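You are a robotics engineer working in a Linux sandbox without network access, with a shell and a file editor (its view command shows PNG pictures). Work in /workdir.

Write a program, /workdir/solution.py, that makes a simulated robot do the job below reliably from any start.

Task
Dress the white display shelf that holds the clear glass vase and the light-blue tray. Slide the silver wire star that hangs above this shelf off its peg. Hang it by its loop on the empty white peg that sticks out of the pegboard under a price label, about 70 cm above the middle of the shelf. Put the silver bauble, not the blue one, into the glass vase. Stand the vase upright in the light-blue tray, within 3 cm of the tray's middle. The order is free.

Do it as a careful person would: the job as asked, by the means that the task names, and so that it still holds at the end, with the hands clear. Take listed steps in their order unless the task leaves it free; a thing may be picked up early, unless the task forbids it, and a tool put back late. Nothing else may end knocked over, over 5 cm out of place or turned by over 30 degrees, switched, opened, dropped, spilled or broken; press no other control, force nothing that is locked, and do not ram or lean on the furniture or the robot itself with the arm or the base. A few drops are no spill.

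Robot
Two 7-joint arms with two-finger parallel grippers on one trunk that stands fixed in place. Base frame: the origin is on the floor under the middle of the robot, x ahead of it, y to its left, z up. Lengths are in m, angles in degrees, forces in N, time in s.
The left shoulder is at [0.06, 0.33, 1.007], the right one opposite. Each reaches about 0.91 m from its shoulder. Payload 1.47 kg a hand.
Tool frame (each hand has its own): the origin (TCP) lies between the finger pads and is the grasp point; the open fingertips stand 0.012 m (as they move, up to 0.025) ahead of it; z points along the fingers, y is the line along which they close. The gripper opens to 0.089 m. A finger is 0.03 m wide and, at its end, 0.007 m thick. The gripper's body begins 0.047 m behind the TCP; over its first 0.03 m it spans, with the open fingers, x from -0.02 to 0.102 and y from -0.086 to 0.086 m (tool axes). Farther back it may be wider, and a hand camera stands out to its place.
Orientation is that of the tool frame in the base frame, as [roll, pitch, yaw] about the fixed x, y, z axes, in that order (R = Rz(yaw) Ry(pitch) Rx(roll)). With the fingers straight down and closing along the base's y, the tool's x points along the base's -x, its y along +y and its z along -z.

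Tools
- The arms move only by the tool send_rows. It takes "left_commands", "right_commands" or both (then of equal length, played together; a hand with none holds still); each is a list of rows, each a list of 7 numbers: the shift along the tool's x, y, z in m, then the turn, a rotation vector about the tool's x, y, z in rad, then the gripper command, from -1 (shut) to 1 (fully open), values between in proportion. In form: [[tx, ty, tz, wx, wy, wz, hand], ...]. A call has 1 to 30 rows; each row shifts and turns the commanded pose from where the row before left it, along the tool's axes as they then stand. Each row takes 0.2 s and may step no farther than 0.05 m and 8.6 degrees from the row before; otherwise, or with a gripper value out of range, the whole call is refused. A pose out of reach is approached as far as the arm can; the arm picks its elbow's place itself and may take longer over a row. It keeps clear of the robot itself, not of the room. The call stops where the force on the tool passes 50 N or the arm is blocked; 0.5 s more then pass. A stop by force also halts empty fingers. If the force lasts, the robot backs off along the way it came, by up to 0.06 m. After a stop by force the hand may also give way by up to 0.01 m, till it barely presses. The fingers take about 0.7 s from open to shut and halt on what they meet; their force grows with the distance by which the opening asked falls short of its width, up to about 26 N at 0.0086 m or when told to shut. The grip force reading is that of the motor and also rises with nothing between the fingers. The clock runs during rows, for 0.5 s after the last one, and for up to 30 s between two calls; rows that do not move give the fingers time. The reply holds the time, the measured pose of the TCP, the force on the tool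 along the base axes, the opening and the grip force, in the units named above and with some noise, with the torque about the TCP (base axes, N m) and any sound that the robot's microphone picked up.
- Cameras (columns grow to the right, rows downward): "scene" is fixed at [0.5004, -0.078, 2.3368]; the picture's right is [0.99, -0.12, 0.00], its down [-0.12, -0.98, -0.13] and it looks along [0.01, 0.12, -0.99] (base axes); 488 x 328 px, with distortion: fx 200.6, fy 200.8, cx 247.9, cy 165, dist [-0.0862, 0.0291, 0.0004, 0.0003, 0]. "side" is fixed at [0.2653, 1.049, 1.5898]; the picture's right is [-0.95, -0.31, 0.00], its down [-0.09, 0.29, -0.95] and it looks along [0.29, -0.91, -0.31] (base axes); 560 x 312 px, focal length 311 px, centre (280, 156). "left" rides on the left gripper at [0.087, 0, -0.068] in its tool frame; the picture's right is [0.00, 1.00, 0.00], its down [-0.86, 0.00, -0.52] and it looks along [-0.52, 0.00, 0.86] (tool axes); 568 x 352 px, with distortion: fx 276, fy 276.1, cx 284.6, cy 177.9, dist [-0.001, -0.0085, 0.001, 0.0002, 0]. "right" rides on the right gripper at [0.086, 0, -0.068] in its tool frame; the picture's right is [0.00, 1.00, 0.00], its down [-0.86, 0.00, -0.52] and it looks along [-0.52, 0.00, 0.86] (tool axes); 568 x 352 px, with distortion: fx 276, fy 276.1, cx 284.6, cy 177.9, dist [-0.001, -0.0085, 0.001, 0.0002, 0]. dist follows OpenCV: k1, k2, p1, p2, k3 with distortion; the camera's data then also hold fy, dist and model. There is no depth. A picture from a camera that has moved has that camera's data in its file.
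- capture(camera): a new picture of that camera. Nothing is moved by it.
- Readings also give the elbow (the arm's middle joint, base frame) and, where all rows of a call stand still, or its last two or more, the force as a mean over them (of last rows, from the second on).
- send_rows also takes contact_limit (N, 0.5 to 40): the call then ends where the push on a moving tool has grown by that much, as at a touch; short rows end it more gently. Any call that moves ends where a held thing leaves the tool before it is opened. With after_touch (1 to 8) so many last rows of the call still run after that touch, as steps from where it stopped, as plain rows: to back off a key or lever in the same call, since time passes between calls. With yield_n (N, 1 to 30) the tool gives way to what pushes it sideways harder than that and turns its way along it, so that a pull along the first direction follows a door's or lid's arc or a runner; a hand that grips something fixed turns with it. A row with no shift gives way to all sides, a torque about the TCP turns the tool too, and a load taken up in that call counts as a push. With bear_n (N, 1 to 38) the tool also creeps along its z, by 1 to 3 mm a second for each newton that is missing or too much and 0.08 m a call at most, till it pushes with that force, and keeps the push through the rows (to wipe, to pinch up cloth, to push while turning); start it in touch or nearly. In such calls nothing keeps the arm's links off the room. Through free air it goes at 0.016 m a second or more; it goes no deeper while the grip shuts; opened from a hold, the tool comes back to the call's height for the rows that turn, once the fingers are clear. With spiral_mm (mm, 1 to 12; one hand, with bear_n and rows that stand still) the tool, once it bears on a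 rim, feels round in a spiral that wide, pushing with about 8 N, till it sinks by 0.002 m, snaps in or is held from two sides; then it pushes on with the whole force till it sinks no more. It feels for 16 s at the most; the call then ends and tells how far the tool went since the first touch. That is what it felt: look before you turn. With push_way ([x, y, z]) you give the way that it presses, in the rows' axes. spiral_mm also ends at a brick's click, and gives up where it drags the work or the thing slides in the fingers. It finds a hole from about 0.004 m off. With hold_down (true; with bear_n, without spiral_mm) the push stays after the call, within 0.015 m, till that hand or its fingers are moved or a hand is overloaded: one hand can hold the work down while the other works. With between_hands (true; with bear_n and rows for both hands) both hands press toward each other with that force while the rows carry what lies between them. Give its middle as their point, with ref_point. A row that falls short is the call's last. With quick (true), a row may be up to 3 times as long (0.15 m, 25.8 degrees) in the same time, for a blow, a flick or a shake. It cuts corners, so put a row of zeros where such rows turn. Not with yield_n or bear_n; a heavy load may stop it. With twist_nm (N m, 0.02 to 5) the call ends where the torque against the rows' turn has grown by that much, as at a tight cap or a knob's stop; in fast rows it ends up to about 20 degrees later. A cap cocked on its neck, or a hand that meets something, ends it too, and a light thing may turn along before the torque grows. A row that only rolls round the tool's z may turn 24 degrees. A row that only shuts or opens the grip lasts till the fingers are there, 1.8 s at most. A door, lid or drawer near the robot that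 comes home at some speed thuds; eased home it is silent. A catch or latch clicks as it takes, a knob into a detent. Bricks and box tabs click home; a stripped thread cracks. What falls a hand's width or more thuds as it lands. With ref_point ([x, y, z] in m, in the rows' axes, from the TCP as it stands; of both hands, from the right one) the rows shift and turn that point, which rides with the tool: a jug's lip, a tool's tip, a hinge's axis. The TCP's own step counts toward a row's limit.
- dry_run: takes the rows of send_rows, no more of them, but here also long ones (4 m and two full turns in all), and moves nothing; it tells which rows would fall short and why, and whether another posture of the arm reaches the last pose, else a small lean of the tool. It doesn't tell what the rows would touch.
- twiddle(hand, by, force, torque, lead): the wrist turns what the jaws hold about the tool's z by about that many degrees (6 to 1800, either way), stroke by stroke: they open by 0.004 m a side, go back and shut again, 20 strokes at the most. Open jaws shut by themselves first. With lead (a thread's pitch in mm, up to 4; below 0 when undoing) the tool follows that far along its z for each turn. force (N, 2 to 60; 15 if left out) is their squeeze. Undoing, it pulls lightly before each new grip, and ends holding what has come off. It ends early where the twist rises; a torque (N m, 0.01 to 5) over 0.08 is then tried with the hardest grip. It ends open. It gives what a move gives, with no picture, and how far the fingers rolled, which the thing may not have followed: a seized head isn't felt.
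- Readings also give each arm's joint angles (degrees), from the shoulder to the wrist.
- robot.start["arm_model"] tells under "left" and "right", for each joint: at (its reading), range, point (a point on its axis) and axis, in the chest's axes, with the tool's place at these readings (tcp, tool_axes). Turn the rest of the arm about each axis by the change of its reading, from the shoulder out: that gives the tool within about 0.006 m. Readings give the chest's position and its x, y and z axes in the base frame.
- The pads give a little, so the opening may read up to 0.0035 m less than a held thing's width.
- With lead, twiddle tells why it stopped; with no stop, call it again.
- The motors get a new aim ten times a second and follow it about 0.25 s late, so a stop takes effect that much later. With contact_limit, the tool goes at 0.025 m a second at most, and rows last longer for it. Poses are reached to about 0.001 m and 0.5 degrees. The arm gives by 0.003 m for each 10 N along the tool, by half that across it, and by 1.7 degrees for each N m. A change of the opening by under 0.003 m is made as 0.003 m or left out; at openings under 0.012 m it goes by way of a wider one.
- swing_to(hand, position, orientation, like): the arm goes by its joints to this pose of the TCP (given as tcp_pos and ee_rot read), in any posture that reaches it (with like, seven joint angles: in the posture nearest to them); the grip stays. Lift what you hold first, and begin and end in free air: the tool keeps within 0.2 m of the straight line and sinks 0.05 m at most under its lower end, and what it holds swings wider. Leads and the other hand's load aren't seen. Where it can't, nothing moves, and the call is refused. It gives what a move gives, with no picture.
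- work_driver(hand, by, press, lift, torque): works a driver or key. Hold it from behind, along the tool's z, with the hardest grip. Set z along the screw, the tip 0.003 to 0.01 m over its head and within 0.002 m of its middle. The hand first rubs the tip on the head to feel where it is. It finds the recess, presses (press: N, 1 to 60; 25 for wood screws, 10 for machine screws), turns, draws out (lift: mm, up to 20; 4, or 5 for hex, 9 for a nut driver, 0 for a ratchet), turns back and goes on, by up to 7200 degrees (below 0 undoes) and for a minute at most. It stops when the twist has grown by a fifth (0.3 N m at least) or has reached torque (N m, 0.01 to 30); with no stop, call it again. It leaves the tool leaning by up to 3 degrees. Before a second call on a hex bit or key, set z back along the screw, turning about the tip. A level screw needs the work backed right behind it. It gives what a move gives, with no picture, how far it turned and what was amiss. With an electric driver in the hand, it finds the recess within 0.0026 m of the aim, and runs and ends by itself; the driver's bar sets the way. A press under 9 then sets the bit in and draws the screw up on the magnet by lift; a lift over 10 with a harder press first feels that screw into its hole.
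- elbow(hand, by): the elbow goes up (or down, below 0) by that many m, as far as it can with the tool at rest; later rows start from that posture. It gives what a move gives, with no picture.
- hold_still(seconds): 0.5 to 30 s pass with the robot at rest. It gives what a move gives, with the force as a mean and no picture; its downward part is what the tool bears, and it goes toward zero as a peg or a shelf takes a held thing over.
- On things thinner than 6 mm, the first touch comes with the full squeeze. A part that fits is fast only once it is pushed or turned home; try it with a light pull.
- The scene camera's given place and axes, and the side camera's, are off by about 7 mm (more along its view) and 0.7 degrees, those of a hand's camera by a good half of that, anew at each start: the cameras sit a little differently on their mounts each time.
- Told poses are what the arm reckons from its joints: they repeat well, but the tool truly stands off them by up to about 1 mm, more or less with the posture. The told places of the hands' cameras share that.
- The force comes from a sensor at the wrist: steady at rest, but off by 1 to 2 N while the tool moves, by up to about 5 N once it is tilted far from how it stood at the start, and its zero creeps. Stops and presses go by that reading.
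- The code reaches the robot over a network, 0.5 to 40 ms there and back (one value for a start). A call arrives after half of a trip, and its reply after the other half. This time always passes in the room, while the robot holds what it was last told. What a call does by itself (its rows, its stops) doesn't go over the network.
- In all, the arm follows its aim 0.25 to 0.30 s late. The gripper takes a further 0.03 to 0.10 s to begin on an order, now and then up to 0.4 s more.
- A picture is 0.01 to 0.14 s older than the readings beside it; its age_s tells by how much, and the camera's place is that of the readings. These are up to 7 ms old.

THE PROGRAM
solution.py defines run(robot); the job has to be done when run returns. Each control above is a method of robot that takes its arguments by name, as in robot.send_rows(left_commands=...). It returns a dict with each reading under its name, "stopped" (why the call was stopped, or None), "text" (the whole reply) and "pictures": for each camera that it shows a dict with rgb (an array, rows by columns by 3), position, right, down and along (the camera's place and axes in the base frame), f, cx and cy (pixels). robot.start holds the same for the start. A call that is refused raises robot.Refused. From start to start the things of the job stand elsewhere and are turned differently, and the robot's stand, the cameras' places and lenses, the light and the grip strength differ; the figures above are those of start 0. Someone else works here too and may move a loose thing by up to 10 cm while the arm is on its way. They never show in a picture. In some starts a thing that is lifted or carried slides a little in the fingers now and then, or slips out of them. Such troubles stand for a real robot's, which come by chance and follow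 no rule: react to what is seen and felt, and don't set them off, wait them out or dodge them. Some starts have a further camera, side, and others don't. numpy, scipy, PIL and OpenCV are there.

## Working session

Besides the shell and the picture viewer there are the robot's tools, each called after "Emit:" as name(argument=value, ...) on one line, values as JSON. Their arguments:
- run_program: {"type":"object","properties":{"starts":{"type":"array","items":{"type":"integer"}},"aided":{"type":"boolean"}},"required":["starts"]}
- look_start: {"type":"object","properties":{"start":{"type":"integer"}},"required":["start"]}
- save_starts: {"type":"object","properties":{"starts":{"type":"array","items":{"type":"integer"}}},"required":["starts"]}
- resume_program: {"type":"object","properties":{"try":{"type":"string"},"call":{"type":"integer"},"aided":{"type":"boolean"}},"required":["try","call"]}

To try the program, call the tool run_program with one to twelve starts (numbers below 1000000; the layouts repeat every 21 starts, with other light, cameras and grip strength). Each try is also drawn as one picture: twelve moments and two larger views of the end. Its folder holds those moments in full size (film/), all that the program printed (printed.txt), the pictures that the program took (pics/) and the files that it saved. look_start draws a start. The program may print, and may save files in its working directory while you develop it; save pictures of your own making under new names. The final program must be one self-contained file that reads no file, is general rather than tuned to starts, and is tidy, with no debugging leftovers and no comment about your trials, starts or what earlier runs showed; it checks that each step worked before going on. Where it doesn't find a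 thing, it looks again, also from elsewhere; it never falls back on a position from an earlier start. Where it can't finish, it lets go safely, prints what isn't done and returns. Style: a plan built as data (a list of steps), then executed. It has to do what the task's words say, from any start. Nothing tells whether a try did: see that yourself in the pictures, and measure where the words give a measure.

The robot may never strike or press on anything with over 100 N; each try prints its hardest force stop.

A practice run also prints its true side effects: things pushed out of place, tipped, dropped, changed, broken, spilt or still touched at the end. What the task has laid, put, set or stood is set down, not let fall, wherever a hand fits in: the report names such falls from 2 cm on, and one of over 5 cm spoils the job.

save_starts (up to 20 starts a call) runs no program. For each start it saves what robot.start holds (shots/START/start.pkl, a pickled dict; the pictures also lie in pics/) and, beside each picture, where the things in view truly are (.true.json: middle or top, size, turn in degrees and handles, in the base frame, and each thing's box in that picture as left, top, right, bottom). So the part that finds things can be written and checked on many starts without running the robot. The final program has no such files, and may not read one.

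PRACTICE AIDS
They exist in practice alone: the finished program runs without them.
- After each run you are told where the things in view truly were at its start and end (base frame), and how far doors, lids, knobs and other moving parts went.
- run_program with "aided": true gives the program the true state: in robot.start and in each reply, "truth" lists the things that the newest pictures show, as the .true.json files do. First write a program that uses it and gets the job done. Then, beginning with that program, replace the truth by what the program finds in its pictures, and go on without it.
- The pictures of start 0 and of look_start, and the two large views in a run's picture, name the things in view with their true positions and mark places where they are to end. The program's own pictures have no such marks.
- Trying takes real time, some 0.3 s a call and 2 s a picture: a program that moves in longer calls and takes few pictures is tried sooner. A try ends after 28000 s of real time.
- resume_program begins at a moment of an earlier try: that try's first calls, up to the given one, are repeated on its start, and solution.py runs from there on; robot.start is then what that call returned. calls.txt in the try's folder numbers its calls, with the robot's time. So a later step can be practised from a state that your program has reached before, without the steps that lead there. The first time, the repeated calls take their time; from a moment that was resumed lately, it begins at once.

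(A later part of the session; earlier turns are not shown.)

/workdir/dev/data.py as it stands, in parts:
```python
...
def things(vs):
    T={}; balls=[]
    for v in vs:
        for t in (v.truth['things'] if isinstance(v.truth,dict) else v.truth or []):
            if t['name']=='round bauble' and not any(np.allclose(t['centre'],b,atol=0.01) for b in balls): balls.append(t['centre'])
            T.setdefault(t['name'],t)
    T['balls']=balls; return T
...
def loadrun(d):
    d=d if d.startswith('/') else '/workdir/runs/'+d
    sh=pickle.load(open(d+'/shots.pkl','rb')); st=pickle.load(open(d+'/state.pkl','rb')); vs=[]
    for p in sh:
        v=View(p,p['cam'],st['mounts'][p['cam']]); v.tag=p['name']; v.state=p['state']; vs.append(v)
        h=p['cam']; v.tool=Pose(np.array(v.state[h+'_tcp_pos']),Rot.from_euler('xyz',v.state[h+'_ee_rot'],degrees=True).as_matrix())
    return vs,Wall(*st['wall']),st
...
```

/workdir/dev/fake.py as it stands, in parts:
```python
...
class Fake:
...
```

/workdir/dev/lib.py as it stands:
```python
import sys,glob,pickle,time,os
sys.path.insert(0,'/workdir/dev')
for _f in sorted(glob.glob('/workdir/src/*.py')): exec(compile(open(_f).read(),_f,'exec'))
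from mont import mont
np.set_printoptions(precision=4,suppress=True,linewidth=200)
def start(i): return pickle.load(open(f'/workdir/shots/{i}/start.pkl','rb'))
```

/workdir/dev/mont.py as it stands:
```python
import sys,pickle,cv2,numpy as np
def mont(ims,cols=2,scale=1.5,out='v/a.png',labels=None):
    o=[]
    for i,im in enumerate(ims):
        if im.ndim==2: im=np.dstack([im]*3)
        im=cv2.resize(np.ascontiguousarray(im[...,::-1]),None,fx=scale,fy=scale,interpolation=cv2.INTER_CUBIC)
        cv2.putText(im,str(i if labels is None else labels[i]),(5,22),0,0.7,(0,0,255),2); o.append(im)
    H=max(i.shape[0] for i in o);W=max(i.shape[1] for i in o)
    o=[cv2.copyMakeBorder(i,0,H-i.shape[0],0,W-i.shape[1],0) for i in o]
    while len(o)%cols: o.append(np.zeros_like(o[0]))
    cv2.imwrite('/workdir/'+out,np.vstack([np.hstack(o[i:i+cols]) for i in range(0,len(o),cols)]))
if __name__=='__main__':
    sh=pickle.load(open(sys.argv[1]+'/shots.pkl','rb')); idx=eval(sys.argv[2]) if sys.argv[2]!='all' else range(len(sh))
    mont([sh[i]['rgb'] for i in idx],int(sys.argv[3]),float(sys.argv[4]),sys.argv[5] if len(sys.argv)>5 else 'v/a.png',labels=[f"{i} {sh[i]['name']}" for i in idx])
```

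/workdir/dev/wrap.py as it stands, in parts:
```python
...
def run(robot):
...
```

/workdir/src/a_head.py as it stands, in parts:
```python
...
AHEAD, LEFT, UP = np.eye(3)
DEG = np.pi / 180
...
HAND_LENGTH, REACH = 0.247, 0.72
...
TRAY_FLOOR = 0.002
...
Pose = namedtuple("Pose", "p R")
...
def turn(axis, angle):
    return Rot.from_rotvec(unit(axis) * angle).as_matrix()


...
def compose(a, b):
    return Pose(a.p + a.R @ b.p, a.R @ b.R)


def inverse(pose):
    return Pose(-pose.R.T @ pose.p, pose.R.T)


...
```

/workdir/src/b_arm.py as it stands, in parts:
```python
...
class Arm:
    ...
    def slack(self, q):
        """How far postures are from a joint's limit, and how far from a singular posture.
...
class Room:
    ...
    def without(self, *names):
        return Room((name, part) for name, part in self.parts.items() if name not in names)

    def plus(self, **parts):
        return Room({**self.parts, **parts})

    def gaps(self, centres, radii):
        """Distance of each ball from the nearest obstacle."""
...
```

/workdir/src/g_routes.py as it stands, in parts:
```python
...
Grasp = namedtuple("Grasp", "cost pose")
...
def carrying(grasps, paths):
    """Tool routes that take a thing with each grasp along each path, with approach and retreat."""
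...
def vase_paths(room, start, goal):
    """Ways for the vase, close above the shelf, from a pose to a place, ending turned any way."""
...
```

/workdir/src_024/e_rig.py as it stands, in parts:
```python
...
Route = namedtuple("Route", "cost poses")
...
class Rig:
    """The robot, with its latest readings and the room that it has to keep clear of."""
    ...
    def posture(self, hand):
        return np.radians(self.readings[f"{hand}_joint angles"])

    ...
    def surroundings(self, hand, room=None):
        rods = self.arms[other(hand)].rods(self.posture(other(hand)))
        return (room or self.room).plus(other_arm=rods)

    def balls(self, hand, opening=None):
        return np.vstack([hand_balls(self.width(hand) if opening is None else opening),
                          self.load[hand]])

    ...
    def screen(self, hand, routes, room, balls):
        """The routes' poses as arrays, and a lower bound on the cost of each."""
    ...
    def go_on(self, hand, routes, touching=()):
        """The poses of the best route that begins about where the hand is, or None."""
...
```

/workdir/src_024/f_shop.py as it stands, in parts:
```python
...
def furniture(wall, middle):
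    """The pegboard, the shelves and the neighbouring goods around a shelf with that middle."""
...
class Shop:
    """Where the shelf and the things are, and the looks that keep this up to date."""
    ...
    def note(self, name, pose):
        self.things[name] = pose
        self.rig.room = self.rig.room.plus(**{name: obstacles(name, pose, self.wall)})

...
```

```bash
cd /workdir && cat dev/wrap.py; cat dev/data.py; cat dev/fake.py; cat dev/f2.py; ls runs/028_start0; cut -c1-220 runs/028_start0/log.txt | head -120
```

```text
# ---- development wrapper (not part of the final program)
import pickle as _pickle, time as _time, traceback as _tb
SPY = None
def _say(*a): print(*a, file=SPY.log, flush=True)
def _fmt(p): return '%s %s' % (np.round(p.p, 4).tolist(), np.degrees(Rot.from_matrix(p.R).as_rotvec()).round(1).tolist()) if p is not None else None
def _sv(h, q):
    tcp, _, points, axes = Arm(SPY.start, h).forward(q); return np.linalg.svd(jacobian(tcp, points, axes), compute_uv=False)[0, -1]
_travel = Rig.travel
def _tr(self, choice):
    h = choice.hand; arm = self.arms[h]; q = self.posture(h)[None]; at = self.pose(h); low = 1
    for pose in choice.way:
        n = steps_between(at, pose, 0.03, 8 * DEG); tw = Rot.from_matrix(at.R.T @ pose.R).as_rotvec()
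        for k in range(1, n + 1):
            q, _ = arm.solve(at.p + (pose.p - at.p) * k / n, at.R @ Rot.from_rotvec(tw * k / n).as_matrix(), q, 3); low = min(low, _sv(h, q))
        at = pose
    try: _travel(self, choice)
    finally: _say('      predicted', np.degrees(q[0]).round().astype(int).tolist(), 'sv%.3f low%.3f real%.3f' % (_sv(h, q), low, _sv(h, self.posture(h))), 'elbow %.0f mm' % (1000 * np.linalg.norm(arm.forward(q)[2][0, 3] - arm.forward(self.posture(h))[2][0, 3])))
Rig.travel = _tr
class _Spy:
    def __init__(s, robot):
        s._r = robot; s.start = robot.start; s.Refused = robot.Refused; s.shots = []; s.calls = []; s.tag = 'start'
        s.last = {k: v for k, v in robot.start.items() if k not in ('pictures', 'truth', 'arm_model')}; s.n = 0
        s.log = open('log.txt', 'w'); s.finds = []
    def keep(s, c, p, truth):
        p = dict(p); p.update(cam=c, name=s.tag, truth=truth, state=s.last, call=s.n); s.shots.append(p)
    def __getattr__(s, name):
        def call(**kw):
            try: rep = getattr(s._r, name)(**kw)
            except s.Refused as e:
                print('   REFUSED', name, str(e)[:150], file=s.log, flush=True); s.n += 1; raise
            s.n += 1
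            if 'left_tcp_pos' in rep: s.last = {k: v for k, v in rep.items() if k not in ('pictures', 'truth')}
            if name == 'capture':
                s.keep(kw['camera'], rep['pictures'][kw['camera']], rep.get('truth'))
                print(s.n, 'shot', len(s.shots) - 1, kw['camera'], s.tag, file=s.log, flush=True)
            else:
                h = kw.get('hand') or ('left' if 'left_commands' in kw else 'right' if 'right_commands' in kw else None); l = s.last
                extra = '%d rows lim %s' % (len(kw[h + '_commands']), kw.get('contact_limit')) if name == 'send_rows' else ''
                heard = [x for x in rep['text'].split('\n') if 'heard' in x]
                if h: print(s.n, 't', l['clock'], h, extra, l[h + '_tcp_pos'], 'q', [round(a) for a in l[h + '_joint angles']], 'F', l[h + '_force'], 'w', l[h + '_gripper_width'], 'g', l[h + '_grasp_force'], 'sv%.3f' % _sv(h, np.radians(l[h + '_joint angles'])), rep['stopped'] or '', *heard, file=s.log, flush=True)
                else: print(s.n, 't', l['clock'], name, l.get('left_mean force'), l.get('right_mean force'), *heard, file=s.log, flush=True)
            return rep
        return call
def _wrap_method(cls, name):
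    f = getattr(cls, name)
    def g(self, *a, **k):
        old = SPY.tag; SPY.tag = name; _say('==', name, *[x for x in a if isinstance(x, str)])
        try: return f(self, *a, **k)
        except Trouble as e: _say('   !!', name, e); raise
        finally: SPY.tag = old
    g.__name__ = name; setattr(cls, name, g)
def _wrap_finder(label, f):
    def g(views, *a, **k):
        t = _time.time(); r = f(views, *a, **k); ids = [v.shot for v in views]
        _say('   find', label, ids, _fmt(r.pose), 's%.2f' % r.score, '%.1fs' % (_time.time() - t))
        SPY.finds.append((label, ids, None if r.pose is None else tuple(r.pose), float(r.score))); return r
    return g
for _n in list(vars(Job)):
    if _n not in ('__init__', 'carried', 'carry', 'mouth', 'tray_floor', 'entries', 'holding', 'check_hold', 'believe', 'hangs', 'peg_at', 'pick_path', 'vase_over_rim') and callable(getattr(Job, _n)) and not _n.startswith('_'): _wrap_method(Job, _n)
for _n in ('find_wall', 'find_star_and_pegs', 'measure_peg', 'scan_shelf', 'spot'): _wrap_method(Shop, _n)
for _k, (_f, _e) in list(FINDERS.items()): FINDERS[_k] = (_wrap_finder(_k, _f), _e)
find_held = _wrap_finder('held', find_held)
_sb = shows_bauble
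def _score(views, vase, on_blue):
    aside = np.arange(-0.021, 0.022, 0.0015); places = vase.p + grid(aside, aside, [VASE_INSIDE[0, 1] + BAUBLE_RADIUS])
    return outline_scores(views, bauble_outline, 0.003, -0.04 if on_blue else 0.02, places, None).max()
def shows_bauble(views, vase, on_blue):
    _say('   within', [v.shot for v in views], bool(on_blue), '%.2f' % _score(views, vase, on_blue)); return _sb(views, vase, on_blue)
_fh = find_held
def find_held(views, wall, name, expected, tool):
    r = _fh(views, wall, name, expected, tool); at = STAR_EYE * (name == 'star')
    _say('      slip', name, ((place(r.pose, at) - place(expected, at)) * 1000).round(1).tolist(), np.degrees(Rot.from_matrix(r.pose.R @ expected.R.T).as_rotvec()).round(1).tolist(), 's%.2f' % r.score); return r
_picture = Rig.picture
def _pic(self, hand):
    v = _picture(self, hand); v.shot = len(SPY.shots) - 1; SPY.rig = self; return v
Rig.picture = _pic
_among = Rig.choose_among
def _am(self, hands, routes, **k):
    t = _time.time(); c = _among(self, hands, routes, **k); _say('   choose', hands, len(routes), c and (c.hand, round(c.cost, 1)), '%.1fs' % (_time.time() - t)); return c
Rig.choose_among = _am
_init = Shop.__init__
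def _in(self, *a): _init(self, *a); SPY.shop = self
Shop.__init__ = _in
_inner = run
def run(robot):
    global SPY
    SPY = _Spy(robot); t0 = _time.time(); c0 = _time.process_time()
    try: _inner(SPY)
    except Exception: _tb.print_exc()
    finally:
        _pickle.dump(SPY.shots, open('shots.pkl', 'wb'))
        _pickle.dump(dict(finds=SPY.finds, mounts=SPY.rig.mounts, wall=tuple(SPY.shop.wall or ()), things={k: tuple(v) for k, v in SPY.shop.things.items()}), open('state.pkl', 'wb'))
        print('calls', SPY.n, 'shots', len(SPY.shots), 'clock', SPY.last.get('clock'), 'real %.0f cpu %.0f' % (_time.time() - t0, _time.process_time() - c0))
exec(open('/workdir/dev/fake.py').read())
def survey_dir(i): return sorted(glob.glob(f'/workdir/runs/01[012]_start{i}'))[-1]
def load(d):
    sh=pickle.load(open(d+'/shots.pkl','rb')); vs=[]
    for p in sh:
        v=View(p,p['cam'],np.zeros(6)); v.tag=p['name']; v.truth=p['truth']; v.state=p['state']; vs.append(v)
    f=d+'/cal.pkl'
    if not os.path.exists(f):
        X=max((guess_board(v,np.arange(0.55,1.1,0.002)) for v in vs[:2]),key=lambda g:g[0])[1][0]
        pickle.dump(calibrate(vs[:18],X),open(f,'wb'))
    m,b=pickle.load(open(f,'rb'))
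    for v in vs: v.set_mount(m[v.hand])
    return vs,m,b
def things(vs):
    T={}; balls=[]
    for v in vs:
        for t in (v.truth['things'] if isinstance(v.truth,dict) else v.truth or []):
            if t['name']=='round bauble' and not any(np.allclose(t['centre'],b,atol=0.01) for b in balls): balls.append(t['centre'])
            T.setdefault(t['name'],t)
    T['balls']=balls; return T
def u8(a): return np.clip(a,0,255).astype(np.uint8)
def draw(v,segs,S=2,col=(255,0,0),im=None):
    if im is None: im=cv2.resize(u8(v.rgb),None,fx=S,fy=S,interpolation=cv2.INTER_CUBIC)
    for a,b in segs:
        if v.depth(a)>0.02 and v.depth(b)>0.02:
            uv=((v.project(np.array([a,b]))+0.5)*S-0.5)*16; cv2.line(im,tuple(uv[0].astype(int)),tuple(uv[1].astype(int)),col,1,cv2.LINE_AA,4)
    return im
def loadrun(d):
    d=d if d.startswith('/') else '/workdir/runs/'+d
    sh=pickle.load(open(d+'/shots.pkl','rb')); st=pickle.load(open(d+'/state.pkl','rb')); vs=[]
    for p in sh:
        v=View(p,p['cam'],st['mounts'][p['cam']]); v.tag=p['name']; v.state=p['state']; vs.append(v)
        h=p['cam']; v.tool=Pose(np.array(v.state[h+'_tcp_pos']),Rot.from_euler('xyz',v.state[h+'_ee_rot'],degrees=True).as_matrix())
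    return vs,Wall(*st['wall']),st
def fm(s): return '%s %s s%.2f'%(s.pose.p.round(4),np.degrees(Rot.from_matrix(s.pose.R).as_rotvec()).round(1),s.score) if s.pose else 'none'
def vase_lines(pose):
    foot,belly,neck=(place(pose,hexagon(*r)) for r in VASE_INSIDE); return closed(foot)+closed(belly)+closed(neck)+list(zip(foot,belly))+list(zip(belly,neck))
exec(open('/workdir/dev/lib.py').read())
import json
def truth(i):
    T={}
    for f in glob.glob(f'/workdir/shots/{i}/pics/*.true.json'):
        for t in json.load(open(f))['things']: T.setdefault(t['name'],t)
    return T
class Fake:
    class Refused(Exception): pass
    def __init__(s,i):
        s.start=start(i); s.start['truth']=list(truth(i).values()); s.state={k:v for k,v in s.start.items() if k not in('pictures','truth')}
        s.arms={h:Arm(s.start,h) for h in HANDS}; s.q={h:np.radians(s.start[h+'_joint angles']) for h in HANDS}; s.t=0; s.tag=''; s.verbose=False
    def send_rows(s,**kw):
        h='left' if 'left_commands' in kw else 'right'; arm=s.arms[h]; q=s.q[h][None]; at=arm.pose(q)
        for r in kw[h+'_commands']:
            at=compose(at,pose_of(r)); q,ok=arm.solve(at.p,at.R,q,4); s.t+=0.2
        s.t+=0.5; s.q[h]=q[0]; at=arm.pose(q); st=dict(s.state)
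        st[h+'_tcp_pos']=at.p; st[h+'_ee_rot']=Rot.from_matrix(at.R).as_euler('xyz',degrees=True); st[h+'_joint angles']=np.degrees(q[0]); st[h+'_gripper_width']=(r[6]+1)/2*WIDE_OPEN; st['stopped']=None; st['clock']=s.t
        s.state=st; return st
exec(open('/workdir/dev/fake.py').read())
def setup(i):
    r=Fake(i); rig=Rig(r); T=truth(i); shop=Shop(rig); pg=np.array(T['picture peg']['top']); X=pg[0]+0.11; shop.wall=Wall(X,0.76)
    rig.room=rig.room.plus(**furniture(shop.wall,pg[1])); I=np.eye(3)
    for h in HANDS:
        ex=rig.pose(h).p[0]-(X-0.44)
        if ex>0: rig.glide(h,shifted(rig.pose(h),-ex*AHEAD))
    hub=np.array(T['wire star']['centre'])-0.0515*UP
    shop.note('star',Pose(hub,turn(AHEAD,DEG))); shop.note('old peg',Pose(np.r_[X-0.31,(hub+STAR_APEX)[1:]],I)); shop.note('new peg',Pose(pg+[-0.11,0,-0.0035],I))
    v=T['faceted glass vase']; shop.note('vase',Pose(np.r_[v['centre'][:2],0.76],turn(UP,v['yaw']*DEG)))
    t=T['weighing tray floor']; shop.note('tray',Pose(np.r_[t['top'][:2],0.76],turn(UP,t['yaw']*DEG)))
    B=pickle.load(open('/workdir/dev/balls.pkl','rb'))[i]
    shop.note('silver bauble',Pose(np.r_[B[0][:2],0.79],I)); shop.note('blue bauble',Pose(np.r_[B[1][:2],0.79],I))
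    for h in HANDS: shop.rest(h)
    return r,rig,shop
def show(c,t0):
    return 'NONE %.0fs'%(time.time()-t0) if c is None else '%s c%.1f z%s %.0fs'%(c.hand[0],c.cost,c.poses[1].R[:,2].round(1),time.time()-t0)
if __name__=='__main__':
  for i in eval(sys.argv[1]):
    r,rig,shop=setup(i); th=shop.things; goal=th['tray'].p+TRAY_FLOOR*UP; out=[]
    t0=time.time(); P=vase_paths(rig.room,th['vase'],goal); c=rig.choose_among(HANDS,carrying(vase_grasps(),P),touching=['vase'],opening=RIM_OPENING); out.append('vase p%.1f '%min(p.cost for p in P)+show(c,t0))
    for when in ('before','after'):
        if when=='after': shop.note('vase',Pose(goal,np.eye(3)))
        t0=time.time(); o=when
        for h in HANDS:
            c2=rig.choose(h,release_routes(th['vase'].p+VASE_HEIGHT*UP,0.006*UP,None),touching=['vase'],opening=BAUBLE_OPENING)
            c=c2 and rig.choose(h,bauble_routes(th['silver bauble'].p),touching=['silver bauble'],opening=BAUBLE_OPENING)
            if c: o+=' %s %.1f+%.1f'%(h[0],c.cost,c2.cost)
        out.append(o+' %.0fs'%(time.time()-t0))
    t0=time.time(); ex=star_exits(th['star'],th['old peg']); en=star_entries(rig.room,shop.wall,th['new peg'])
    P=[Route(p.cost,[th['star'],ex[0],*p.poses]) for p in star_crossings(ex[1],en)]
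    c=rig.choose_among(HANDS,carrying(star_grasps(),P),touching=['star','old peg','new peg'],opening=WIRE_OPENING); out.append('star e%.1f '%en[0].cost+show(c,t0)+(' cam %+.0f'%c.poses[1].R[2,0] if c else ''))
    print(i,' | '.join(out),flush=True)
calls.txt
film
film.png
log.txt
pics
printed.txt
shots.pkl
solution.py
state.pkl
== find_wall
1 shot 0 left find_wall
2 shot 1 right find_wall
   choose ['left'] 200 ('left', np.float64(1.6)) 2.5s
3 t 5.8 left 20 rows lim None [0.3464, 0.2721, 1.3349] q [30, -70, 6, 145, -69, 51, 6] F [0.9, -1.1, -0.6] w 0.0887 g 0.1 sv0.126 
      predicted [29, -71, 6, 145, -69, 51, 6] sv0.125 low0.125 real0.126 elbow 3 mm
4 shot 2 left find_wall
   choose ['left'] 200 ('left', np.float64(1.7)) 2.2s
5 t 9.2 left 10 rows lim None [0.3286, 0.4195, 1.34] q [32, -92, -24, 149, -60, 36, 28] F [1.1, -0.8, -0.6] w 0.0887 g 0.0 sv0.106 
      predicted [32, -92, -24, 149, -60, 35, 28] sv0.106 low0.106 real0.106 elbow 1 mm
6 shot 3 left find_wall
   choose ['left'] 200 ('left', np.float64(4.3)) 2.7s
7 t 17.1 left 30 rows lim None [0.264, 0.3034, 1.185] q [35, -80, -48, 143, 22, 83, -31] F [-0.2, -0.4, 0.1] w 0.0887 g 0.1 sv0.152 
8 t 20.3 left 9 rows lim None [0.327, 0.5852, 1.2549] q [25, -96, -63, 140, 28, 42, -51] F [0.5, -1.6, -0.4] w 0.0887 g 0.1 sv0.135 
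      predicted [25, -96, -63, 140, 27, 41, -50] sv0.135 low0.124 real0.135 elbow 3 mm
9 shot 4 left find_wall
   choose ['right'] 200 ('right', np.float64(2.2)) 2.1s
10 t 25.3 right 18 rows lim None [0.396, -0.2438, 1.2713] q [32, -66, -13, 148, -16, 30, -59] F [0.0, -0.1, 0.2] w 0.0887 g 0.0 sv0.137 
      predicted [33, -66, -13, 147, -18, 31, -58] sv0.137 low0.128 real0.137 elbow 3 mm
11 shot 5 right find_wall
   choose ['right'] 200 ('right', np.float64(2.8)) 1.3s
12 t 29.0 right 12 rows lim None [0.3829, -0.2258, 1.3868] q [61, -70, -24, 154, 13, -19, -33] F [0.1, -0.3, 0.0] w 0.0887 g 0.1 sv0.101 
      predicted [61, -70, -24, 154, 13, -19, -34] sv0.101 low0.101 real0.101 elbow 2 mm
13 shot 6 right find_wall
   choose ['right'] 200 ('right', np.float64(3.1)) 3.5s
14 t 35.3 right 23 rows lim None [0.3961, -0.0534, 1.2681] q [90, -18, -18, 143, 55, -75, 131] F [0.2, -0.3, 0.4] w 0.0887 g 0.0 sv0.105 
      predicted [93, -18, -21, 143, 55, -76, 130] sv0.105 low0.063 real0.105 elbow 5 mm
15 shot 7 right find_wall
== find_star_and_pegs
   find star [2, 3, 4, 5, 6, 7] [0.597, 0.3827, 1.2228] [-0.1, 0.0, -0.2] s0.66 12.5s
== measure_peg new peg
   choose ['right'] 200 ('right', np.float64(1.3)) 3.5s
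16 t 45.6 right 16 rows lim None [0.4969, -0.0768, 1.3919] q [65, -16, -21, 130, 22, -54, 41] F [0.1, -0.5, 0.1] w 0.0887 g 0.1 sv0.079 
      predicted [65, -16, -20, 130, 23, -53, 41] sv0.078 low0.078 real0.079 elbow 1 mm
17 shot 8 right measure_peg
   choose ['right'] 200 ('right', np.float64(2.0)) 3.0s
18 t 50.3 right 16 rows lim None [0.4864, -0.0178, 1.3819] q [73, 4, -14, 106, 55, -70, 128] F [0.2, -0.6, 0.2] w 0.0887 g 0.0 sv0.101 
      predicted [73, 5, -14, 106, 56, -70, 128] sv0.101 low0.075 real0.101 elbow 3 mm
19 shot 9 right measure_peg
   find new peg [8, 9] [0.5774, -0.0106, 1.4537] [-0.0, -0.0, 0.0] s1.30 1.0s
== measure_peg old peg
   choose ['left'] 200 ('left', np.float64(1.0)) 2.0s
20 t 54.4 left 7 rows lim None [0.4227, 0.5628, 1.4627] q [49, -65, -49, 105, 29, 40, -32] F [0.5, -1.4, 0.0] w 0.0887 g 0.0 sv0.111 
      predicted [48, -64, -49, 105, 30, 41, -33] sv0.111 low0.111 real0.111 elbow 3 mm
21 shot 10 left measure_peg
   choose ['left'] 200 ('left', np.float64(1.6)) 3.7s
22 t 61.4 left 27 rows lim None [0.3855, 0.2735, 1.4069] q [9, -59, 11, 133, -69, 40, -98] F [0.7, -1.3, -0.5] w 0.0887 g 0.1 sv0.109 
      predicted [9, -58, 11, 133, -69, 40, -97] sv0.110 low0.110 real0.109 elbow 1 mm
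23 shot 11 left measure_peg
   find old peg [10, 11] [0.4884, 0.3856, 1.4848] [-0.0, -0.0, 0.0] s1.18 1.6s
== scan_shelf
   choose ['left'] 200 ('left', np.float64(3.6)) 5.5s
24 t 66.6 left 15 rows lim None [0.435, 0.3537, 1.0643] q [39, -57, -47, 145, -11, 50, -107] F [0.5, 0.0, 0.4] w 0.0887 g 0.0 sv0.136 
      predicted [39, -57, -47, 145, -11, 50, -107] sv0.136 low0.113 real0.136 elbow 1 mm
25 shot 12 left scan_shelf
   choose ['right'] 200 ('right', np.float64(1.7)) 2.1s
26 t 74.1 right 30 rows lim None [0.5084, 0.0181, 1.1751] q [6, -3, 40, 98, -27, 60, 54] F [-0.1, -0.1, -0.1] w 0.0887 g 0.1 sv0.083 
      predicted [7, -3, 39, 98, -27, 59, 54] sv0.084 low0.053 real0.083 elbow 1 mm
27 shot 13 right scan_shelf
   choose ['right'] 200 ('right', np.float64(0.4)) 2.3s
28 t 76.7 right 7 rows lim None [0.5087, -0.2107, 1.1725] q [5, -28, 11, 124, -6, 48, 19] F [0.1, 0.2, -0.2] w 0.0887 g 0.1 sv0.127 
      predicted [4, -28, 12, 124, -6, 49, 19] sv0.126 low0.087 real0.127 elbow 3 mm
29 shot 14 right scan_shelf
   choose ['right'] 200 ('right', np.float64(0.4)) 1.8s
30 t 79.3 right 7 rows lim None [0.5102, -0.4103, 1.175] q [4, -30, -13, 125, -1, 48, -9] F [0.4, 0.2, 0.1] w 0.0887 g 0.1 sv0.127 
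      predicted [4, -30, -13, 125, -2, 48, -9] sv0.127 low0.125 real0.127 elbow 1 mm
31 shot 15 right scan_shelf
   find vase [12, 13, 14, 15] [0.555, -0.4557, 0.76] [0.0, 0.0, 48.9] s0.51 7.1s
   find tray [12, 13, 14, 15] [0.5986, -0.0227, 0.76] [0.0, -0.0, 7.0] s0.91 9.5s
   find silver bauble [12, 13, 14, 15] [0.5892, 0.1405, 0.79] [0.0, -0.0, 0.0] s0.70 2.7s
   find blue bauble [12, 13, 14, 15] [0.578, 0.2262, 0.79] [-0.0, -0.0, 0.0] s0.99 1.9s
== clear_hands
32 t 91.0 left 13 rows lim None [0.3514, 0.5605, 1.1773] q [2, -49, -39, 126, 4, 66, -40] F [0.9, -0.1, -0.1] w 0.0887 g 0.0 sv0.126 
      predicted [1, -49, -39, 126, 5, 66, -41] sv0.126 low0.126 real0.126 elbow 3 mm
33 t 94.0 right 8 rows lim None [0.3383, -0.5799, 1.1905] q [-3, -45, -30, 122, -10, 70, -27] F [0.3, 0.0, 0.2] w 0.0887 g 0.0 sv0.127 
      predicted [-4, -45, -29, 122, -10, 70, -28] sv0.127 low0.126 real0.127 elbow 3 mm
== take_bauble
PUT OFF silver bauble [ 0.07157133 -0.01907025  0.        ]
== seize silver bauble
== reach silver bauble
   choose ['right'] 240 ('right', np.float64(1.2)) 0.7s
34 t 96.3 right 1 rows lim None [0.3387, -0.5797, 1.1908] q [-3, -45, -30, 122, -10, 70, -27] F [0.4, 0.0, 0.3] w 0.08 g 0.1 sv0.127 
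35 t 102.4 right 23 rows lim None [0.6293, 0.0895, 0.8514] q [34, 36, 4, 100, 19, 9, -26] F [-0.1, 0.1, 0.0] w 0.08 g 0.1 sv0.078 
      predicted [34, 37, 3, 100, 19, 9, -26] sv0.078 low0.067 real0.078 elbow 1 mm
36 shot 16 right reach
== spot silver bauble
   find silver bauble [16] [0.5949, 0.1436, 0.79] [0.0, -0.0, -0.0] s0.53 0.4s
   choose ['right'] 240 ('right', np.float64(1.0)) 0.6s
37 t 104.8 right 1 rows lim None [0.6282, 0.0908, 0.8513] q [34, 36, 4, 100, 19, 9, -26] F [-0.2, 0.0, 0.1] w 0.08 g 0.1 sv0.078 
38 t 107.3 right 9 rows lim None [0.5835, 0.1016, 0.8521] q [10, 38, 30, 102, 19, 20, -60] F [-0.5, 0.3, -0.3] w 0.08 g 0.1 sv0.093 
      predicted [11, 37, 29, 102, 20, 20, -61] sv0.092 low0.074 real0.093 elbow 4 mm
39 shot 17 right reach
== spot silver bauble
   find silver bauble [17] [0.5908, 0.1405, 0.79] [-0.0, -0.0, -0.0] s0.59 0.2s
40 t 108.3 right 1 rows lim None [0.5801, 0.0984, 0.8525] q [10, 36, 30, 103, 18, 19, -60] F [-0.3, 0.3, -0.2] w 0.08 g 0.0 sv0.092 
41 t 109.5 hold_still [0.75, -0.03, 0.05] [-0.14, 0.25, -0.21]
42 t 112.8 right 14 rows lim 4 [0.5894, 0.1373, 0.7949] q [17, 48, 26, 95, 16, 15, -58] F [-0.3, 0.3, -0.1] w 0.08 g 0.1 sv0.096 
43 t 114.4 right 1 rows lim None [0.5896, 0.1375, 0.7952] q [17, 48, 27, 94, 16, 15, -58] F [-0.2, 0.4, -0.1] w 0.0595 g 25.3 sv0.096 
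44 t 115.7 right 4 rows lim None [0.5898, 0.1373, 0.8354] q [18, 42, 25, 95, 18, 19, -58] F [-0.2, 0.7, -0.3] w 0.0595 g 26.1 sv0.094 
== let_bauble_into_vase
PUT OFF vase [0.07501512 0.00378755 0.        ]
== reach vase
   choose ['right'] 240 ('right', np.float64(0.4)) 1.1s
45 t 120.5 right 17 rows lim None [0.6276, -0.4522, 1.1177] q [-10, -4, -4, 111, 12, 40, -21] F [0.0, 0.0, 0.0] w 0.0595 g 25.8 sv0.110 
      predicted [-9, -5, -5, 111, 12, 40, -21] sv0.109 low0.081 real0.110 elbow 3 mm
46 shot 18 right reach
== spot vase
   find vase [18] [0.676, -0.3783, 0.76] [0.0, -0.0, 29.8] s0.05 0.7s
   choose ['left'] 200 ('left', np.float64(4.5)) 1.1s
47 t 128.6 left 30 rows lim None [0.5199, -0.2873, 1.0291] q [-86, -51, 125, 72, 0, 37, 27] F [0.8, 0.1, -0.1] w 0.0887 g 0.1 sv0.077 
48 t 129.9 left 3 rows lim None [0.4802, -0.3634, 1.0334] q [-86, -54, 128, 70, 10, 23, 38] F [1.1, -0.1, -0.2] w 0.0887 g 0.0 sv0.082 
      predicted [-87, -52, 130, 70, 6, 23, 41] sv0.082 low0.077 real0.082 elbow 5 mm
49 shot 19 left spot
   find vase [18, 19] [0.5553, -0.4573, 0.76] [-0.0, 0.0, 49.3] s0.35 3.6s
50 t 138.3 left 26 rows lim None [0.3127, 0.5415, 1.1617] q [-29, -38, 11, 128, -33, 84, 20] F [-0.6, -0.6, -0.5] w 0.0887 g 0.1 sv0.140 
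      predicted [-31, -37, 12, 127, -32, 83, 20] sv0.139 low0.088 real0.140 elbow 4 mm
   choose ['right'] 240 ('right', np.float64(0.3)) 0.9s
51 t 140.3 right 3 rows lim None [0.5523, -0.4566, 1.1188] q [-15, -19, 1, 126, 0, 38, 0] F [0.4, 0.0, 0.4] w 0.0595 g 25.8 sv0.116 
      predicted [-15, -19, 1, 126, 0, 38, 1] sv0.117 low0.109 real0.116 elbow 1 mm
52 shot 20 right reach
```

```bash
cd /workdir && grep -v predicted runs/028_start0/log.txt | cut -c1-200 | sed -n '105,215p'
```

```text
== check_bauble
== look_into_vase
   choose ('left', 'right') 200 ('right', np.float64(0.5)) 1.4s
56 t 150.5 right 7 rows lim None [0.4963, -0.4687, 1.1424] q [-6, -20, -16, 115, 10, 64, -41] F [0.3, 0.0, 0.1] w 0.08 g 0.0 sv0.120 
57 shot 21 right look_into_vase
   choose ('left', 'right') 200 ('right', np.float64(1.1)) 1.4s
58 t 155.7 right 17 rows lim None [0.4911, -0.402, 1.1243] q [-30, -22, 25, 118, -14, 67, 94] F [0.4, -0.1, 0.0] w 0.08 g 0.1 sv0.116 
59 shot 22 right look_into_vase
== spot vase
   find vase [21, 22] [0.5561, -0.4545, 0.76] [0.0, 0.0, -11.2] s0.49 0.8s
   within [21, 22] False 0.44
== clear_hands
60 t 160.8 right 15 rows lim None [0.3427, -0.5633, 1.1657] q [-2, -48, -34, 128, -3, 67, -34] F [0.3, -0.1, 0.3] w 0.08 g 0.0 sv0.129 
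61 t 161.8 right 1 rows lim None [0.3428, -0.5631, 1.1659] q [-2, -48, -34, 128, -3, 67, -34] F [0.1, 0.1, 0.1] w 0.0887 g 0.1 sv0.129 
== take_vase
PUT OFF vase [0.07094611 0.03383843 0.        ]
== seize vase
== reach vase
   choose ('left', 'right') 2700 ('right', np.float64(1.1)) 1.5s
62 t 163.9 right 1 rows lim None [0.3428, -0.5631, 1.1659] q [-2, -48, -34, 128, -3, 67, -34] F [0.0, -0.1, 0.1] w 0.0301 g 0.1 sv0.129 
63 t 167.9 right 13 rows lim None [0.6427, -0.4348, 1.0967] q [12, 11, -21, 89, -7, 66, -55] F [0.0, -0.2, 0.1] w 0.0301 g 0.1 sv0.093 
64 shot 23 right reach
== spot vase
   find vase [23] [0.5554, -0.4556, 0.76] [0.0, -0.0, 49.2] s0.49 0.9s
   choose ('left', 'right') 3240 ('right', np.float64(1.0)) 1.6s
65 t 171.1 right 1 rows lim None [0.6427, -0.4349, 1.0968] q [12, 11, -21, 89, -7, 66, -55] F [0.1, 0.1, 0.2] w 0.0301 g 0.0 sv0.093 
66 t 174.7 right 15 rows lim None [0.5706, -0.4699, 1.0965] q [10, -3, -21, 104, -11, 63, -57] F [0.2, 0.3, 0.1] w 0.0301 g 0.0 sv0.107 
67 shot 24 right reach
== spot vase
   find vase [24] [0.5559, -0.4558, 0.76] [0.0, -0.0, 48.4] s0.53 0.4s
68 t 176.3 right 1 rows lim None [0.5717, -0.4683, 1.0961] q [10, -3, -21, 104, -11, 63, -56] F [0.1, 0.2, 0.5] w 0.0301 g 0.0 sv0.107 
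69 t 177.4 hold_still [-0.5, -0.66, -0.25] [0.07, 0.05, 0.25]
70 t 180.8 right 14 rows lim 4 [0.5866, -0.4845, 1.0292] q [9, 2, -22, 110, -10, 52, -57] F [0.0, -0.2, 0.4] w 0.0301 g 0.1 sv0.108 
71 t 181.9 right 1 rows lim None [0.5866, -0.4841, 1.0301] q [9, 1, -22, 110, -10, 52, -57] F [-0.5, 0.9, 0.3] w 0.0031 g 23.8 sv0.108 
72 t 183.1 right 3 rows lim None [0.5882, -0.4843, 1.0447] q [9, 2, -22, 108, -10, 55, -57] F [0.1, 0.2, -9.2] w 0.0031 g 23.8 sv0.107 
== secure_vase
73 t 184.2 hold_still [-0.57, -0.66, -0.3] [0.07, -0.16, -9.55]
== regard
74 shot 25 right regard
   find held [25] [0.5546, -0.455, 0.7769] [0.3, 1.0, 48.2] s0.59 0.8s
      slip vase [-1.1, 2.5, 2.6] [0.1, 0.8, -0.2] s0.59
== carry_vase_to_tray
PUT OFF tray [-0.00315802  0.07882535  0.        ]
== carry_vase
75 t 197.3 right 30 rows lim 4 [0.6152, -0.206, 1.0499] q [22, 5, -6, 103, -11, 57, -51] F [0.3, 0.1, -9.4] w 0.0031 g 23.5 sv0.111 
76 t 208.6 right 28 rows lim 4 [0.6386, 0.0556, 1.0513] q [37, 33, -1, 63, -10, 68, -54] F [0.0, 0.1, -9.4] w 0.0031 g 23.7 sv0.064 
== regard
77 shot 26 right regard
   find held [26] [0.595, 0.0587, 0.7836] [0.6, -0.0, 93.5] s0.66 1.5s
      slip vase [0.1, -0.3, -0.0] [-0.2, -0.0, 0.6] s0.66
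== spot tray
   find tray [26] [0.6014, -0.0194, 0.76] [-0.0, -0.0, 12.6] s0.23 0.1s
   choose ['left'] 200 ('left', np.float64(1.7)) 0.5s
78 t 216.4 left 24 rows lim None [0.4442, 0.0529, 0.9683] q [-18, -29, 59, 147, -29, 17, 77] F [0.6, 0.0, -0.2] w 0.0887 g 0.0 sv0.077 
79 shot 27 left spot
   find tray [26, 27] [0.598, -0.0243, 0.76] [0.0, -0.0, 7.2] s0.53 0.2s
   find tray [27] [0.5988, -0.0237, 0.76] [-0.0, -0.0, 7.3] s0.73 0.1s
== carry_vase
80 t 221.7 left 16 rows lim None [0.3386, 0.551, 1.1879] q [11, -66, -36, 134, -22, 62, -16] F [0.7, -0.2, -0.4] w 0.0887 g 0.1 sv0.138 
   !! carry_vase there is no free way for the vase
   !! carry_vase_to_tray there is no free way for the vase
== let_go_if_lost
== secure_vase
81 t 222.9 hold_still [0.64, -0.1, -0.31] [0.09, 0.05, -9.32]
== regard
82 shot 28 right regard
   find held [28] [0.5954, 0.0587, 0.7837] [0.7, -0.0, 93.0] s0.66 1.4s
      slip vase [0.2, 0.2, -0.1] [0.1, 0.1, -0.4] s0.66
== carry_vase_to_tray
== carry_vase
   !! carry_vase there is no free way for the vase
   !! carry_vase_to_tray there is no free way for the vase
== let_go_if_lost
== secure_vase
83 t 224.9 hold_still [0.65, -0.1, -0.33] [0.08, 0.06, -9.33]
== regard
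84 shot 29 right regard
   find held [29] [0.5952, 0.0587, 0.7837] [0.7, -0.0, 93.1] s0.66 0.8s
      slip vase [-0.1, -0.1, -0.0] [-0.0, 0.0, 0.1] s0.66
== carry_vase_to_tray
== carry_vase
   !! carry_vase there is no free way for the vase
   !! carry_vase_to_tray there is no free way for the vase
== let_go_if_lost
== secure_vase
85 t 226.9 hold_still [0.67, -0.09, -0.34] [0.09, 0.06, -9.29]
== regard
86 shot 30 right regard
   find held [30] [0.5953, 0.0587, 0.7837] [0.7, -0.0, 93.1] s0.66 0.8s
      slip vase [-0.0, 0.1, -0.0] [-0.0, 0.0, 0.0] s0.66
== carry_vase_to_tray
== carry_vase
   !! carry_vase there is no free way for the vase
   !! carry_vase_to_tray there is no free way for the vase
== let_go_if_lost
== put_vase_back
== carry_vase
   !! carry_vase there is no free way for the vase
   !! put_vase_back there is no free way for the vase
== put_down
87 t 229.6 right 15 rows lim 4 [0.6396, 0.0558, 1.0423] q [37, 33, -1, 64, -10, 67, -54] F [0.8, 0.2, -7.2] w 0.0031 g 23.8 sv0.066 stopped in row 6 (right hand): the force on the tool changed by as m
== release
88 t 230.8 right 1 rows lim None [0.6384, 0.055, 1.0429] q [37, 33, -1, 64, -10, 67, -54] F [-0.3, 0.7, 0.5] w 0.0301 g 0.0 sv0.067 
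89 t 234.2 right 14 rows lim 5 [0.6163, 0.0537, 1.1091] q [38, 31, 0, 57, -10, 77, -54] F [0.0, 0.1, 0.1] w 0.0301 g 0.0 sv0.055 
== clear_hands
90 t 239.9 right 18 rows lim None [0.3288, -0.5505, 1.1581] q [2, -45, -27, 123, -18, 80, -17] F [0.0, 0.0, 0.1] w 0.0301 g 0.0 sv0.133 
91 t 242.1 right 1 rows lim None [0.3279, -0.5504, 1.1583] q [2, -45, -27, 123, -18, 80, -17] F [0.2, 0.0, 0.4] w 0.0883 g 0.2 sv0.133 
== take_vase
== seize vase
== reach vase
   choose ('left', 'right') 3240 ('left', np.float64(2.4)) 4.0s
```

```bash
cd /workdir && cat dev/lib.py; cat dev/ed.py; cat > dev/nofree.py <<'E'
exec(open('/workdir/dev/data.py').read())
def rebuild(run, shot, vase, tray):
    i=int(run.split('start')[1]); vs,wall,st=loadrun(run); r=Fake(i); rig=Rig(r); shop=Shop(rig); shop.wall=wall
    rig.readings=vs[shot].state
    F={}
    for lab,ids,pose,s in st['finds']:
        if pose is not None and lab not in F: F[lab]=Pose(*pose)
    rig.room=rig.room.plus(**furniture(wall,F['new peg'].p[1]))
    for n in ('star','old peg','new peg','blue bauble'): shop.note(n,F[n])
    shop.note('vase',vase); shop.note('tray',tray)
    return rig,shop
if __name__=='__main__':
    rig,shop=rebuild('028_start0',28,Pose(np.array([0.5954,0.0587,0.7837]),Rot.from_rotvec(np.radians([0.7,0,93])).as_matrix()),Pose(np.array([0.5988,-0.0237,0.76]),turn(UP,7*DEG)))
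    v=shop.things['vase']; h='right'; grasp=compose(inverse(v),rig.pose(h))
    P=vase_paths(rig.room,v,shop.things['tray'].p+TRAY_FLOOR*UP); print(len(P))
    routes=[Route(c,p[1:]) for c,p in carrying([Grasp(0,grasp)],P)]
    print(rig.go_on(h,routes,['vase']) is None)
    now=rig.pose(h); room=rig.surroundings(h).without('vase')
    rs=[Route(c,[now,*p]) for c,p in routes]
    p,R,least=rig.screen(h,rs,room,rig.balls(h)); print(np.isfinite(least).sum(), len(least))
    stretch = np.linalg.norm(p - HAND_LENGTH * R[..., 2] - rig.arms[h].shoulder, axis=2); print(stretch.max(1).round(3)[:10], stretch[0])
    print(rig.gaps(h,rig.posture(h)[None],room,rig.balls(h)).round(3), rig.arms[h].slack(rig.posture(h)[None]))
E
python3 dev/nofree.py
```

```text
import sys,glob,pickle,time,os
sys.path.insert(0,'/workdir/dev')
for _f in sorted(glob.glob('/workdir/src/*.py')): exec(compile(open(_f).read(),_f,'exec'))
from mont import mont
np.set_printoptions(precision=4,suppress=True,linewidth=200)
def start(i): return pickle.load(open(f'/workdir/shots/{i}/start.pkl','rb'))
def sub(f,a,b):
    f='/workdir/'+f; s=open(f).read(); assert s.count(a)==1,(f,a,s.count(a)); open(f,'w').write(s.replace(a,b))
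A,B,C,D,E_,F,G,H,I=['src/'+n+'.py' for n in 'a_head b_arm c_view d_find e_rig f_shop g_routes h_job i_plan'.split()]
54
True
0 54
[0.693 0.686 0.686 0.686 0.686 0.686 0.686 0.686 0.686 0.712] [0.6855 0.6855 0.6831 0.6742 0.6718 0.6718 0.6647 0.6928]
[[0.004 0.049 0.15  0.082 0.084 0.083 0.128 0.126 0.112 0.11  0.11  0.107 0.096 0.092 0.128 0.126 0.112 0.11  0.109 0.105 0.094 0.09  0.036 0.109 0.163 0.178 0.213 0.263 0.214 0.175 0.11  0.135]] [[0.658 0.064]]
```

```bash
cd /workdir && for s in 20 13; do echo "#### $s"; grep -v predicted runs/028_start$s/log.txt | cut -c1-190 | awk '/== take_bauble/{f=1} f' | grep -v "^== let_go\|^== spot\|^== regard" | head -${N:-150} > /tmp/l$s.txt; done; awk '/== take_vase/{f=1} f' /tmp/l20.txt | head -70
```

```text
#### 20
#### 13
== take_vase
PUT OFF vase [0.05516833 0.04845534 0.        ]
== seize vase
== reach vase
   choose ('left', 'right') 3240 ('right', np.float64(0.9)) 1.2s
63 t 180.8 right 1 rows lim None [0.3225, -0.5412, 1.1636] q [32, -74, -40, 125, -33, 84, -6] F [0.1, 0.4, -1.1] w 0.0303 g 0.0 sv0.142 
64 t 185.4 right 16 rows lim None [0.6333, -0.204, 1.0983] q [32, 13, -28, 85, 21, 72, 35] F [0.1, -0.2, -0.8] w 0.0303 g 0.0 sv0.086 
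65 shot 24 right reach
   find vase [24] [0.5675, -0.2707, 0.761] [-0.0, 0.0, 25.2] s0.47 0.7s
   choose ('left', 'right') 3240 ('right', np.float64(0.5)) 1.3s
66 t 188.8 right 1 rows lim None [0.6338, -0.2044, 1.0972] q [31, 13, -28, 85, 21, 72, 35] F [0.0, -0.2, -0.7] w 0.0303 g 0.1 sv0.086 
67 t 190.1 right 3 rows lim None [0.5793, -0.2538, 1.0971] q [31, -1, -29, 100, 15, 69, 33] F [-0.1, -0.5, -0.6] w 0.0303 g 0.0 sv0.098 
68 shot 25 right reach
   find vase [25] [0.5676, -0.2706, 0.761] [0.0, 0.0, 25.2] s0.47 0.7s
69 t 191.8 right 1 rows lim None [0.5794, -0.2537, 1.0971] q [31, -1, -29, 100, 15, 70, 33] F [0.1, 0.0, -0.8] w 0.0303 g 0.0 sv0.098 
70 t 192.9 hold_still [-0.01, -0.19, -0.08] [0.11, -0.08, -0.73]
71 t 196.3 right 14 rows lim 4 [0.5922, -0.2357, 1.0312] q [32, 3, -27, 107, 18, 60, 31] F [0.1, -0.2, -0.4] w 0.0303 g 0.0 sv0.104 
72 t 197.4 right 1 rows lim None [0.5923, -0.2357, 1.0313] q [31, 3, -27, 107, 18, 59, 31] F [0.0, 0.0, -0.4] w 0.0031 g 20.0 sv0.104 
73 t 198.8 right 3 rows lim None [0.5912, -0.2362, 1.0454] q [31, 3, -27, 105, 18, 62, 32] F [-0.7, -0.6, -10.9] w 0.0031 g 19.8 sv0.103 
== secure_vase
74 t 199.9 hold_still [-0.02, -0.18, -0.01] [0.08, -0.14, -10.44]
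75 shot 26 right regard
   find held [26] [0.565, -0.2714, 0.7767] [0.3, 0.4, 25.5] s0.56 0.8s
      slip vase [-1.8, 0.2, 0.0] [0.4, 0.3, 0.3] s0.56
== carry_vase_to_tray
PUT OFF tray [0.0825051  0.05567166 0.        ]
== carry_vase
   !! carry_vase there is no free way for the vase
   !! carry_vase_to_tray there is no free way for the vase
== secure_vase
76 t 201.9 hold_still [-0.06, -0.2, -0.02] [0.03, -0.18, -10.37]
77 shot 27 right regard
   find held [27] [0.566, -0.2741, 0.7806] [0.7, 1.2, 23.4] s0.51 0.8s
      slip vase [1.5, -3.0, 4.0] [0.2, 0.8, -2.1] s0.51
== carry_vase_to_tray
== carry_vase
78 t 215.8 right 30 rows lim 4 [0.6794, 0.0364, 1.0456] q [41, 40, -21, 56, 18, 69, 71] F [0.0, 0.1, -9.8] w 0.0031 g 20.2 sv0.053 
79 t 218.5 right 4 rows lim 4 [0.6891, 0.0644, 1.047] q [39, 50, -20, 38, 18, 76, 76] F [0.2, 0.0, -10.5] w 0.0031 g 20.1 sv0.026 
80 shot 28 right regard
   find held [28] [0.6587, 0.0315, 0.7771] [-1.1, -0.4, 10.3] s0.60 0.8s
      slip vase [-1.9, 2.8, -4.0] [-0.7, -0.2, 1.7] s0.60
   find tray [28] [0.5736, -0.025, 0.761] [-0.0, 0.0, 84.8] s0.44 0.1s
   choose ['left'] 200 ('left', np.float64(1.8)) 0.5s
81 t 224.8 left 21 rows lim None [0.5058, 0.0338, 0.9785] q [-45, -35, 83, 139, 20, 9, 23] F [-0.6, 0.3, 1.1] w 0.0887 g 0.1 sv0.108 
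82 shot 29 left spot
   find tray [28, 29] [0.5743, -0.0242, 0.761] [0.0, -0.0, 85.3] s0.67 0.2s
== carry_vase
83 t 228.9 left 15 rows lim None [0.3441, 0.5487, 1.1589] q [-18, -33, -31, 120, 22, 82, -58] F [-0.2, -0.2, 0.2] w 0.0887 g 0.0 sv0.120 
84 t 234.9 right 14 rows lim 4 [0.6068, 0.004, 1.0504] q [49, 19, -23, 86, 12, 58, 74] F [0.2, -0.1, -10.8] w 0.0031 g 20.0 sv0.090 
85 shot 30 right regard
   find held [30] [0.5735, -0.0214, 0.7705] [1.7, 1.7, 11.2] s0.47 0.8s
      slip vase [0.5, 2.1, -9.7] [1.5, 1.6, 1.2] s0.47
   find tray [30] [0.5745, -0.0252, 0.761] [0.0, -0.0, 84.8] s0.67 0.1s
== set_vase_down
86 t 239.0 right 12 rows lim 5 [0.6066, 0.0039, 1.0337] q [49, 19, -22, 89, 13, 56, 73] F [0.8, 0.2, -8.8] w 0.0031 g 19.9 sv0.094 stopped in row 12 (right hand): the force on the tool chang
== release
87 t 240.1 right 1 rows lim None [0.6067, 0.0038, 1.034] q [49, 19, -22, 89, 13, 56, 73] F [0.1, 0.1, -0.9] w 0.0299 g 0.1 sv0.093 
88 t 243.5 right 14 rows lim 5 [0.5893, -0.0102, 1.0996] q [49, 14, -23, 84, 10, 64, 75] F [0.2, 0.0, -1.2] w 0.0299 g 0.1 sv0.087 
== check_vase
== look_into_vase
   choose ('left', 'right') 200 ('right', np.float64(0.6)) 1.0s
89 t 248.2 right 15 rows lim None [0.5224, -0.0559, 1.1369] q [50, -8, -19, 106, 0, 56, -10] F [0.0, 0.3, -1.0] w 0.0299 g 0.2 sv0.108 
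90 shot 31 right look_into_vase
   choose ('left', 'right') 200 ('right', np.float64(0.6)) 2.5s
91 t 251.4 right 6 rows lim None [0.4659, -0.0501, 1.1107] q [50, -22, -11, 129, -22, 40, 13] F [0.3, 0.4, -1.2] w 0.0299 g 0.0 sv0.115 
92 shot 32 right look_into_vase
   find vase [31, 32] [0.5755, -0.0242, 0.761] [0.0, 0.0, 10.3] s0.40 0.8s
   find tray [31, 32] [0.5764, -0.0254, 0.761] [0.0, 0.0, 85.3] s0.57 0.2s
== clear_hands
93 t 257.3 right 14 rows lim None [0.3543, -0.5468, 1.1682] q [37, -70, -49, 118, -22, 82, -17] F [0.1, 0.2, -0.9] w 0.0299 g 0.1 sv0.132 
```

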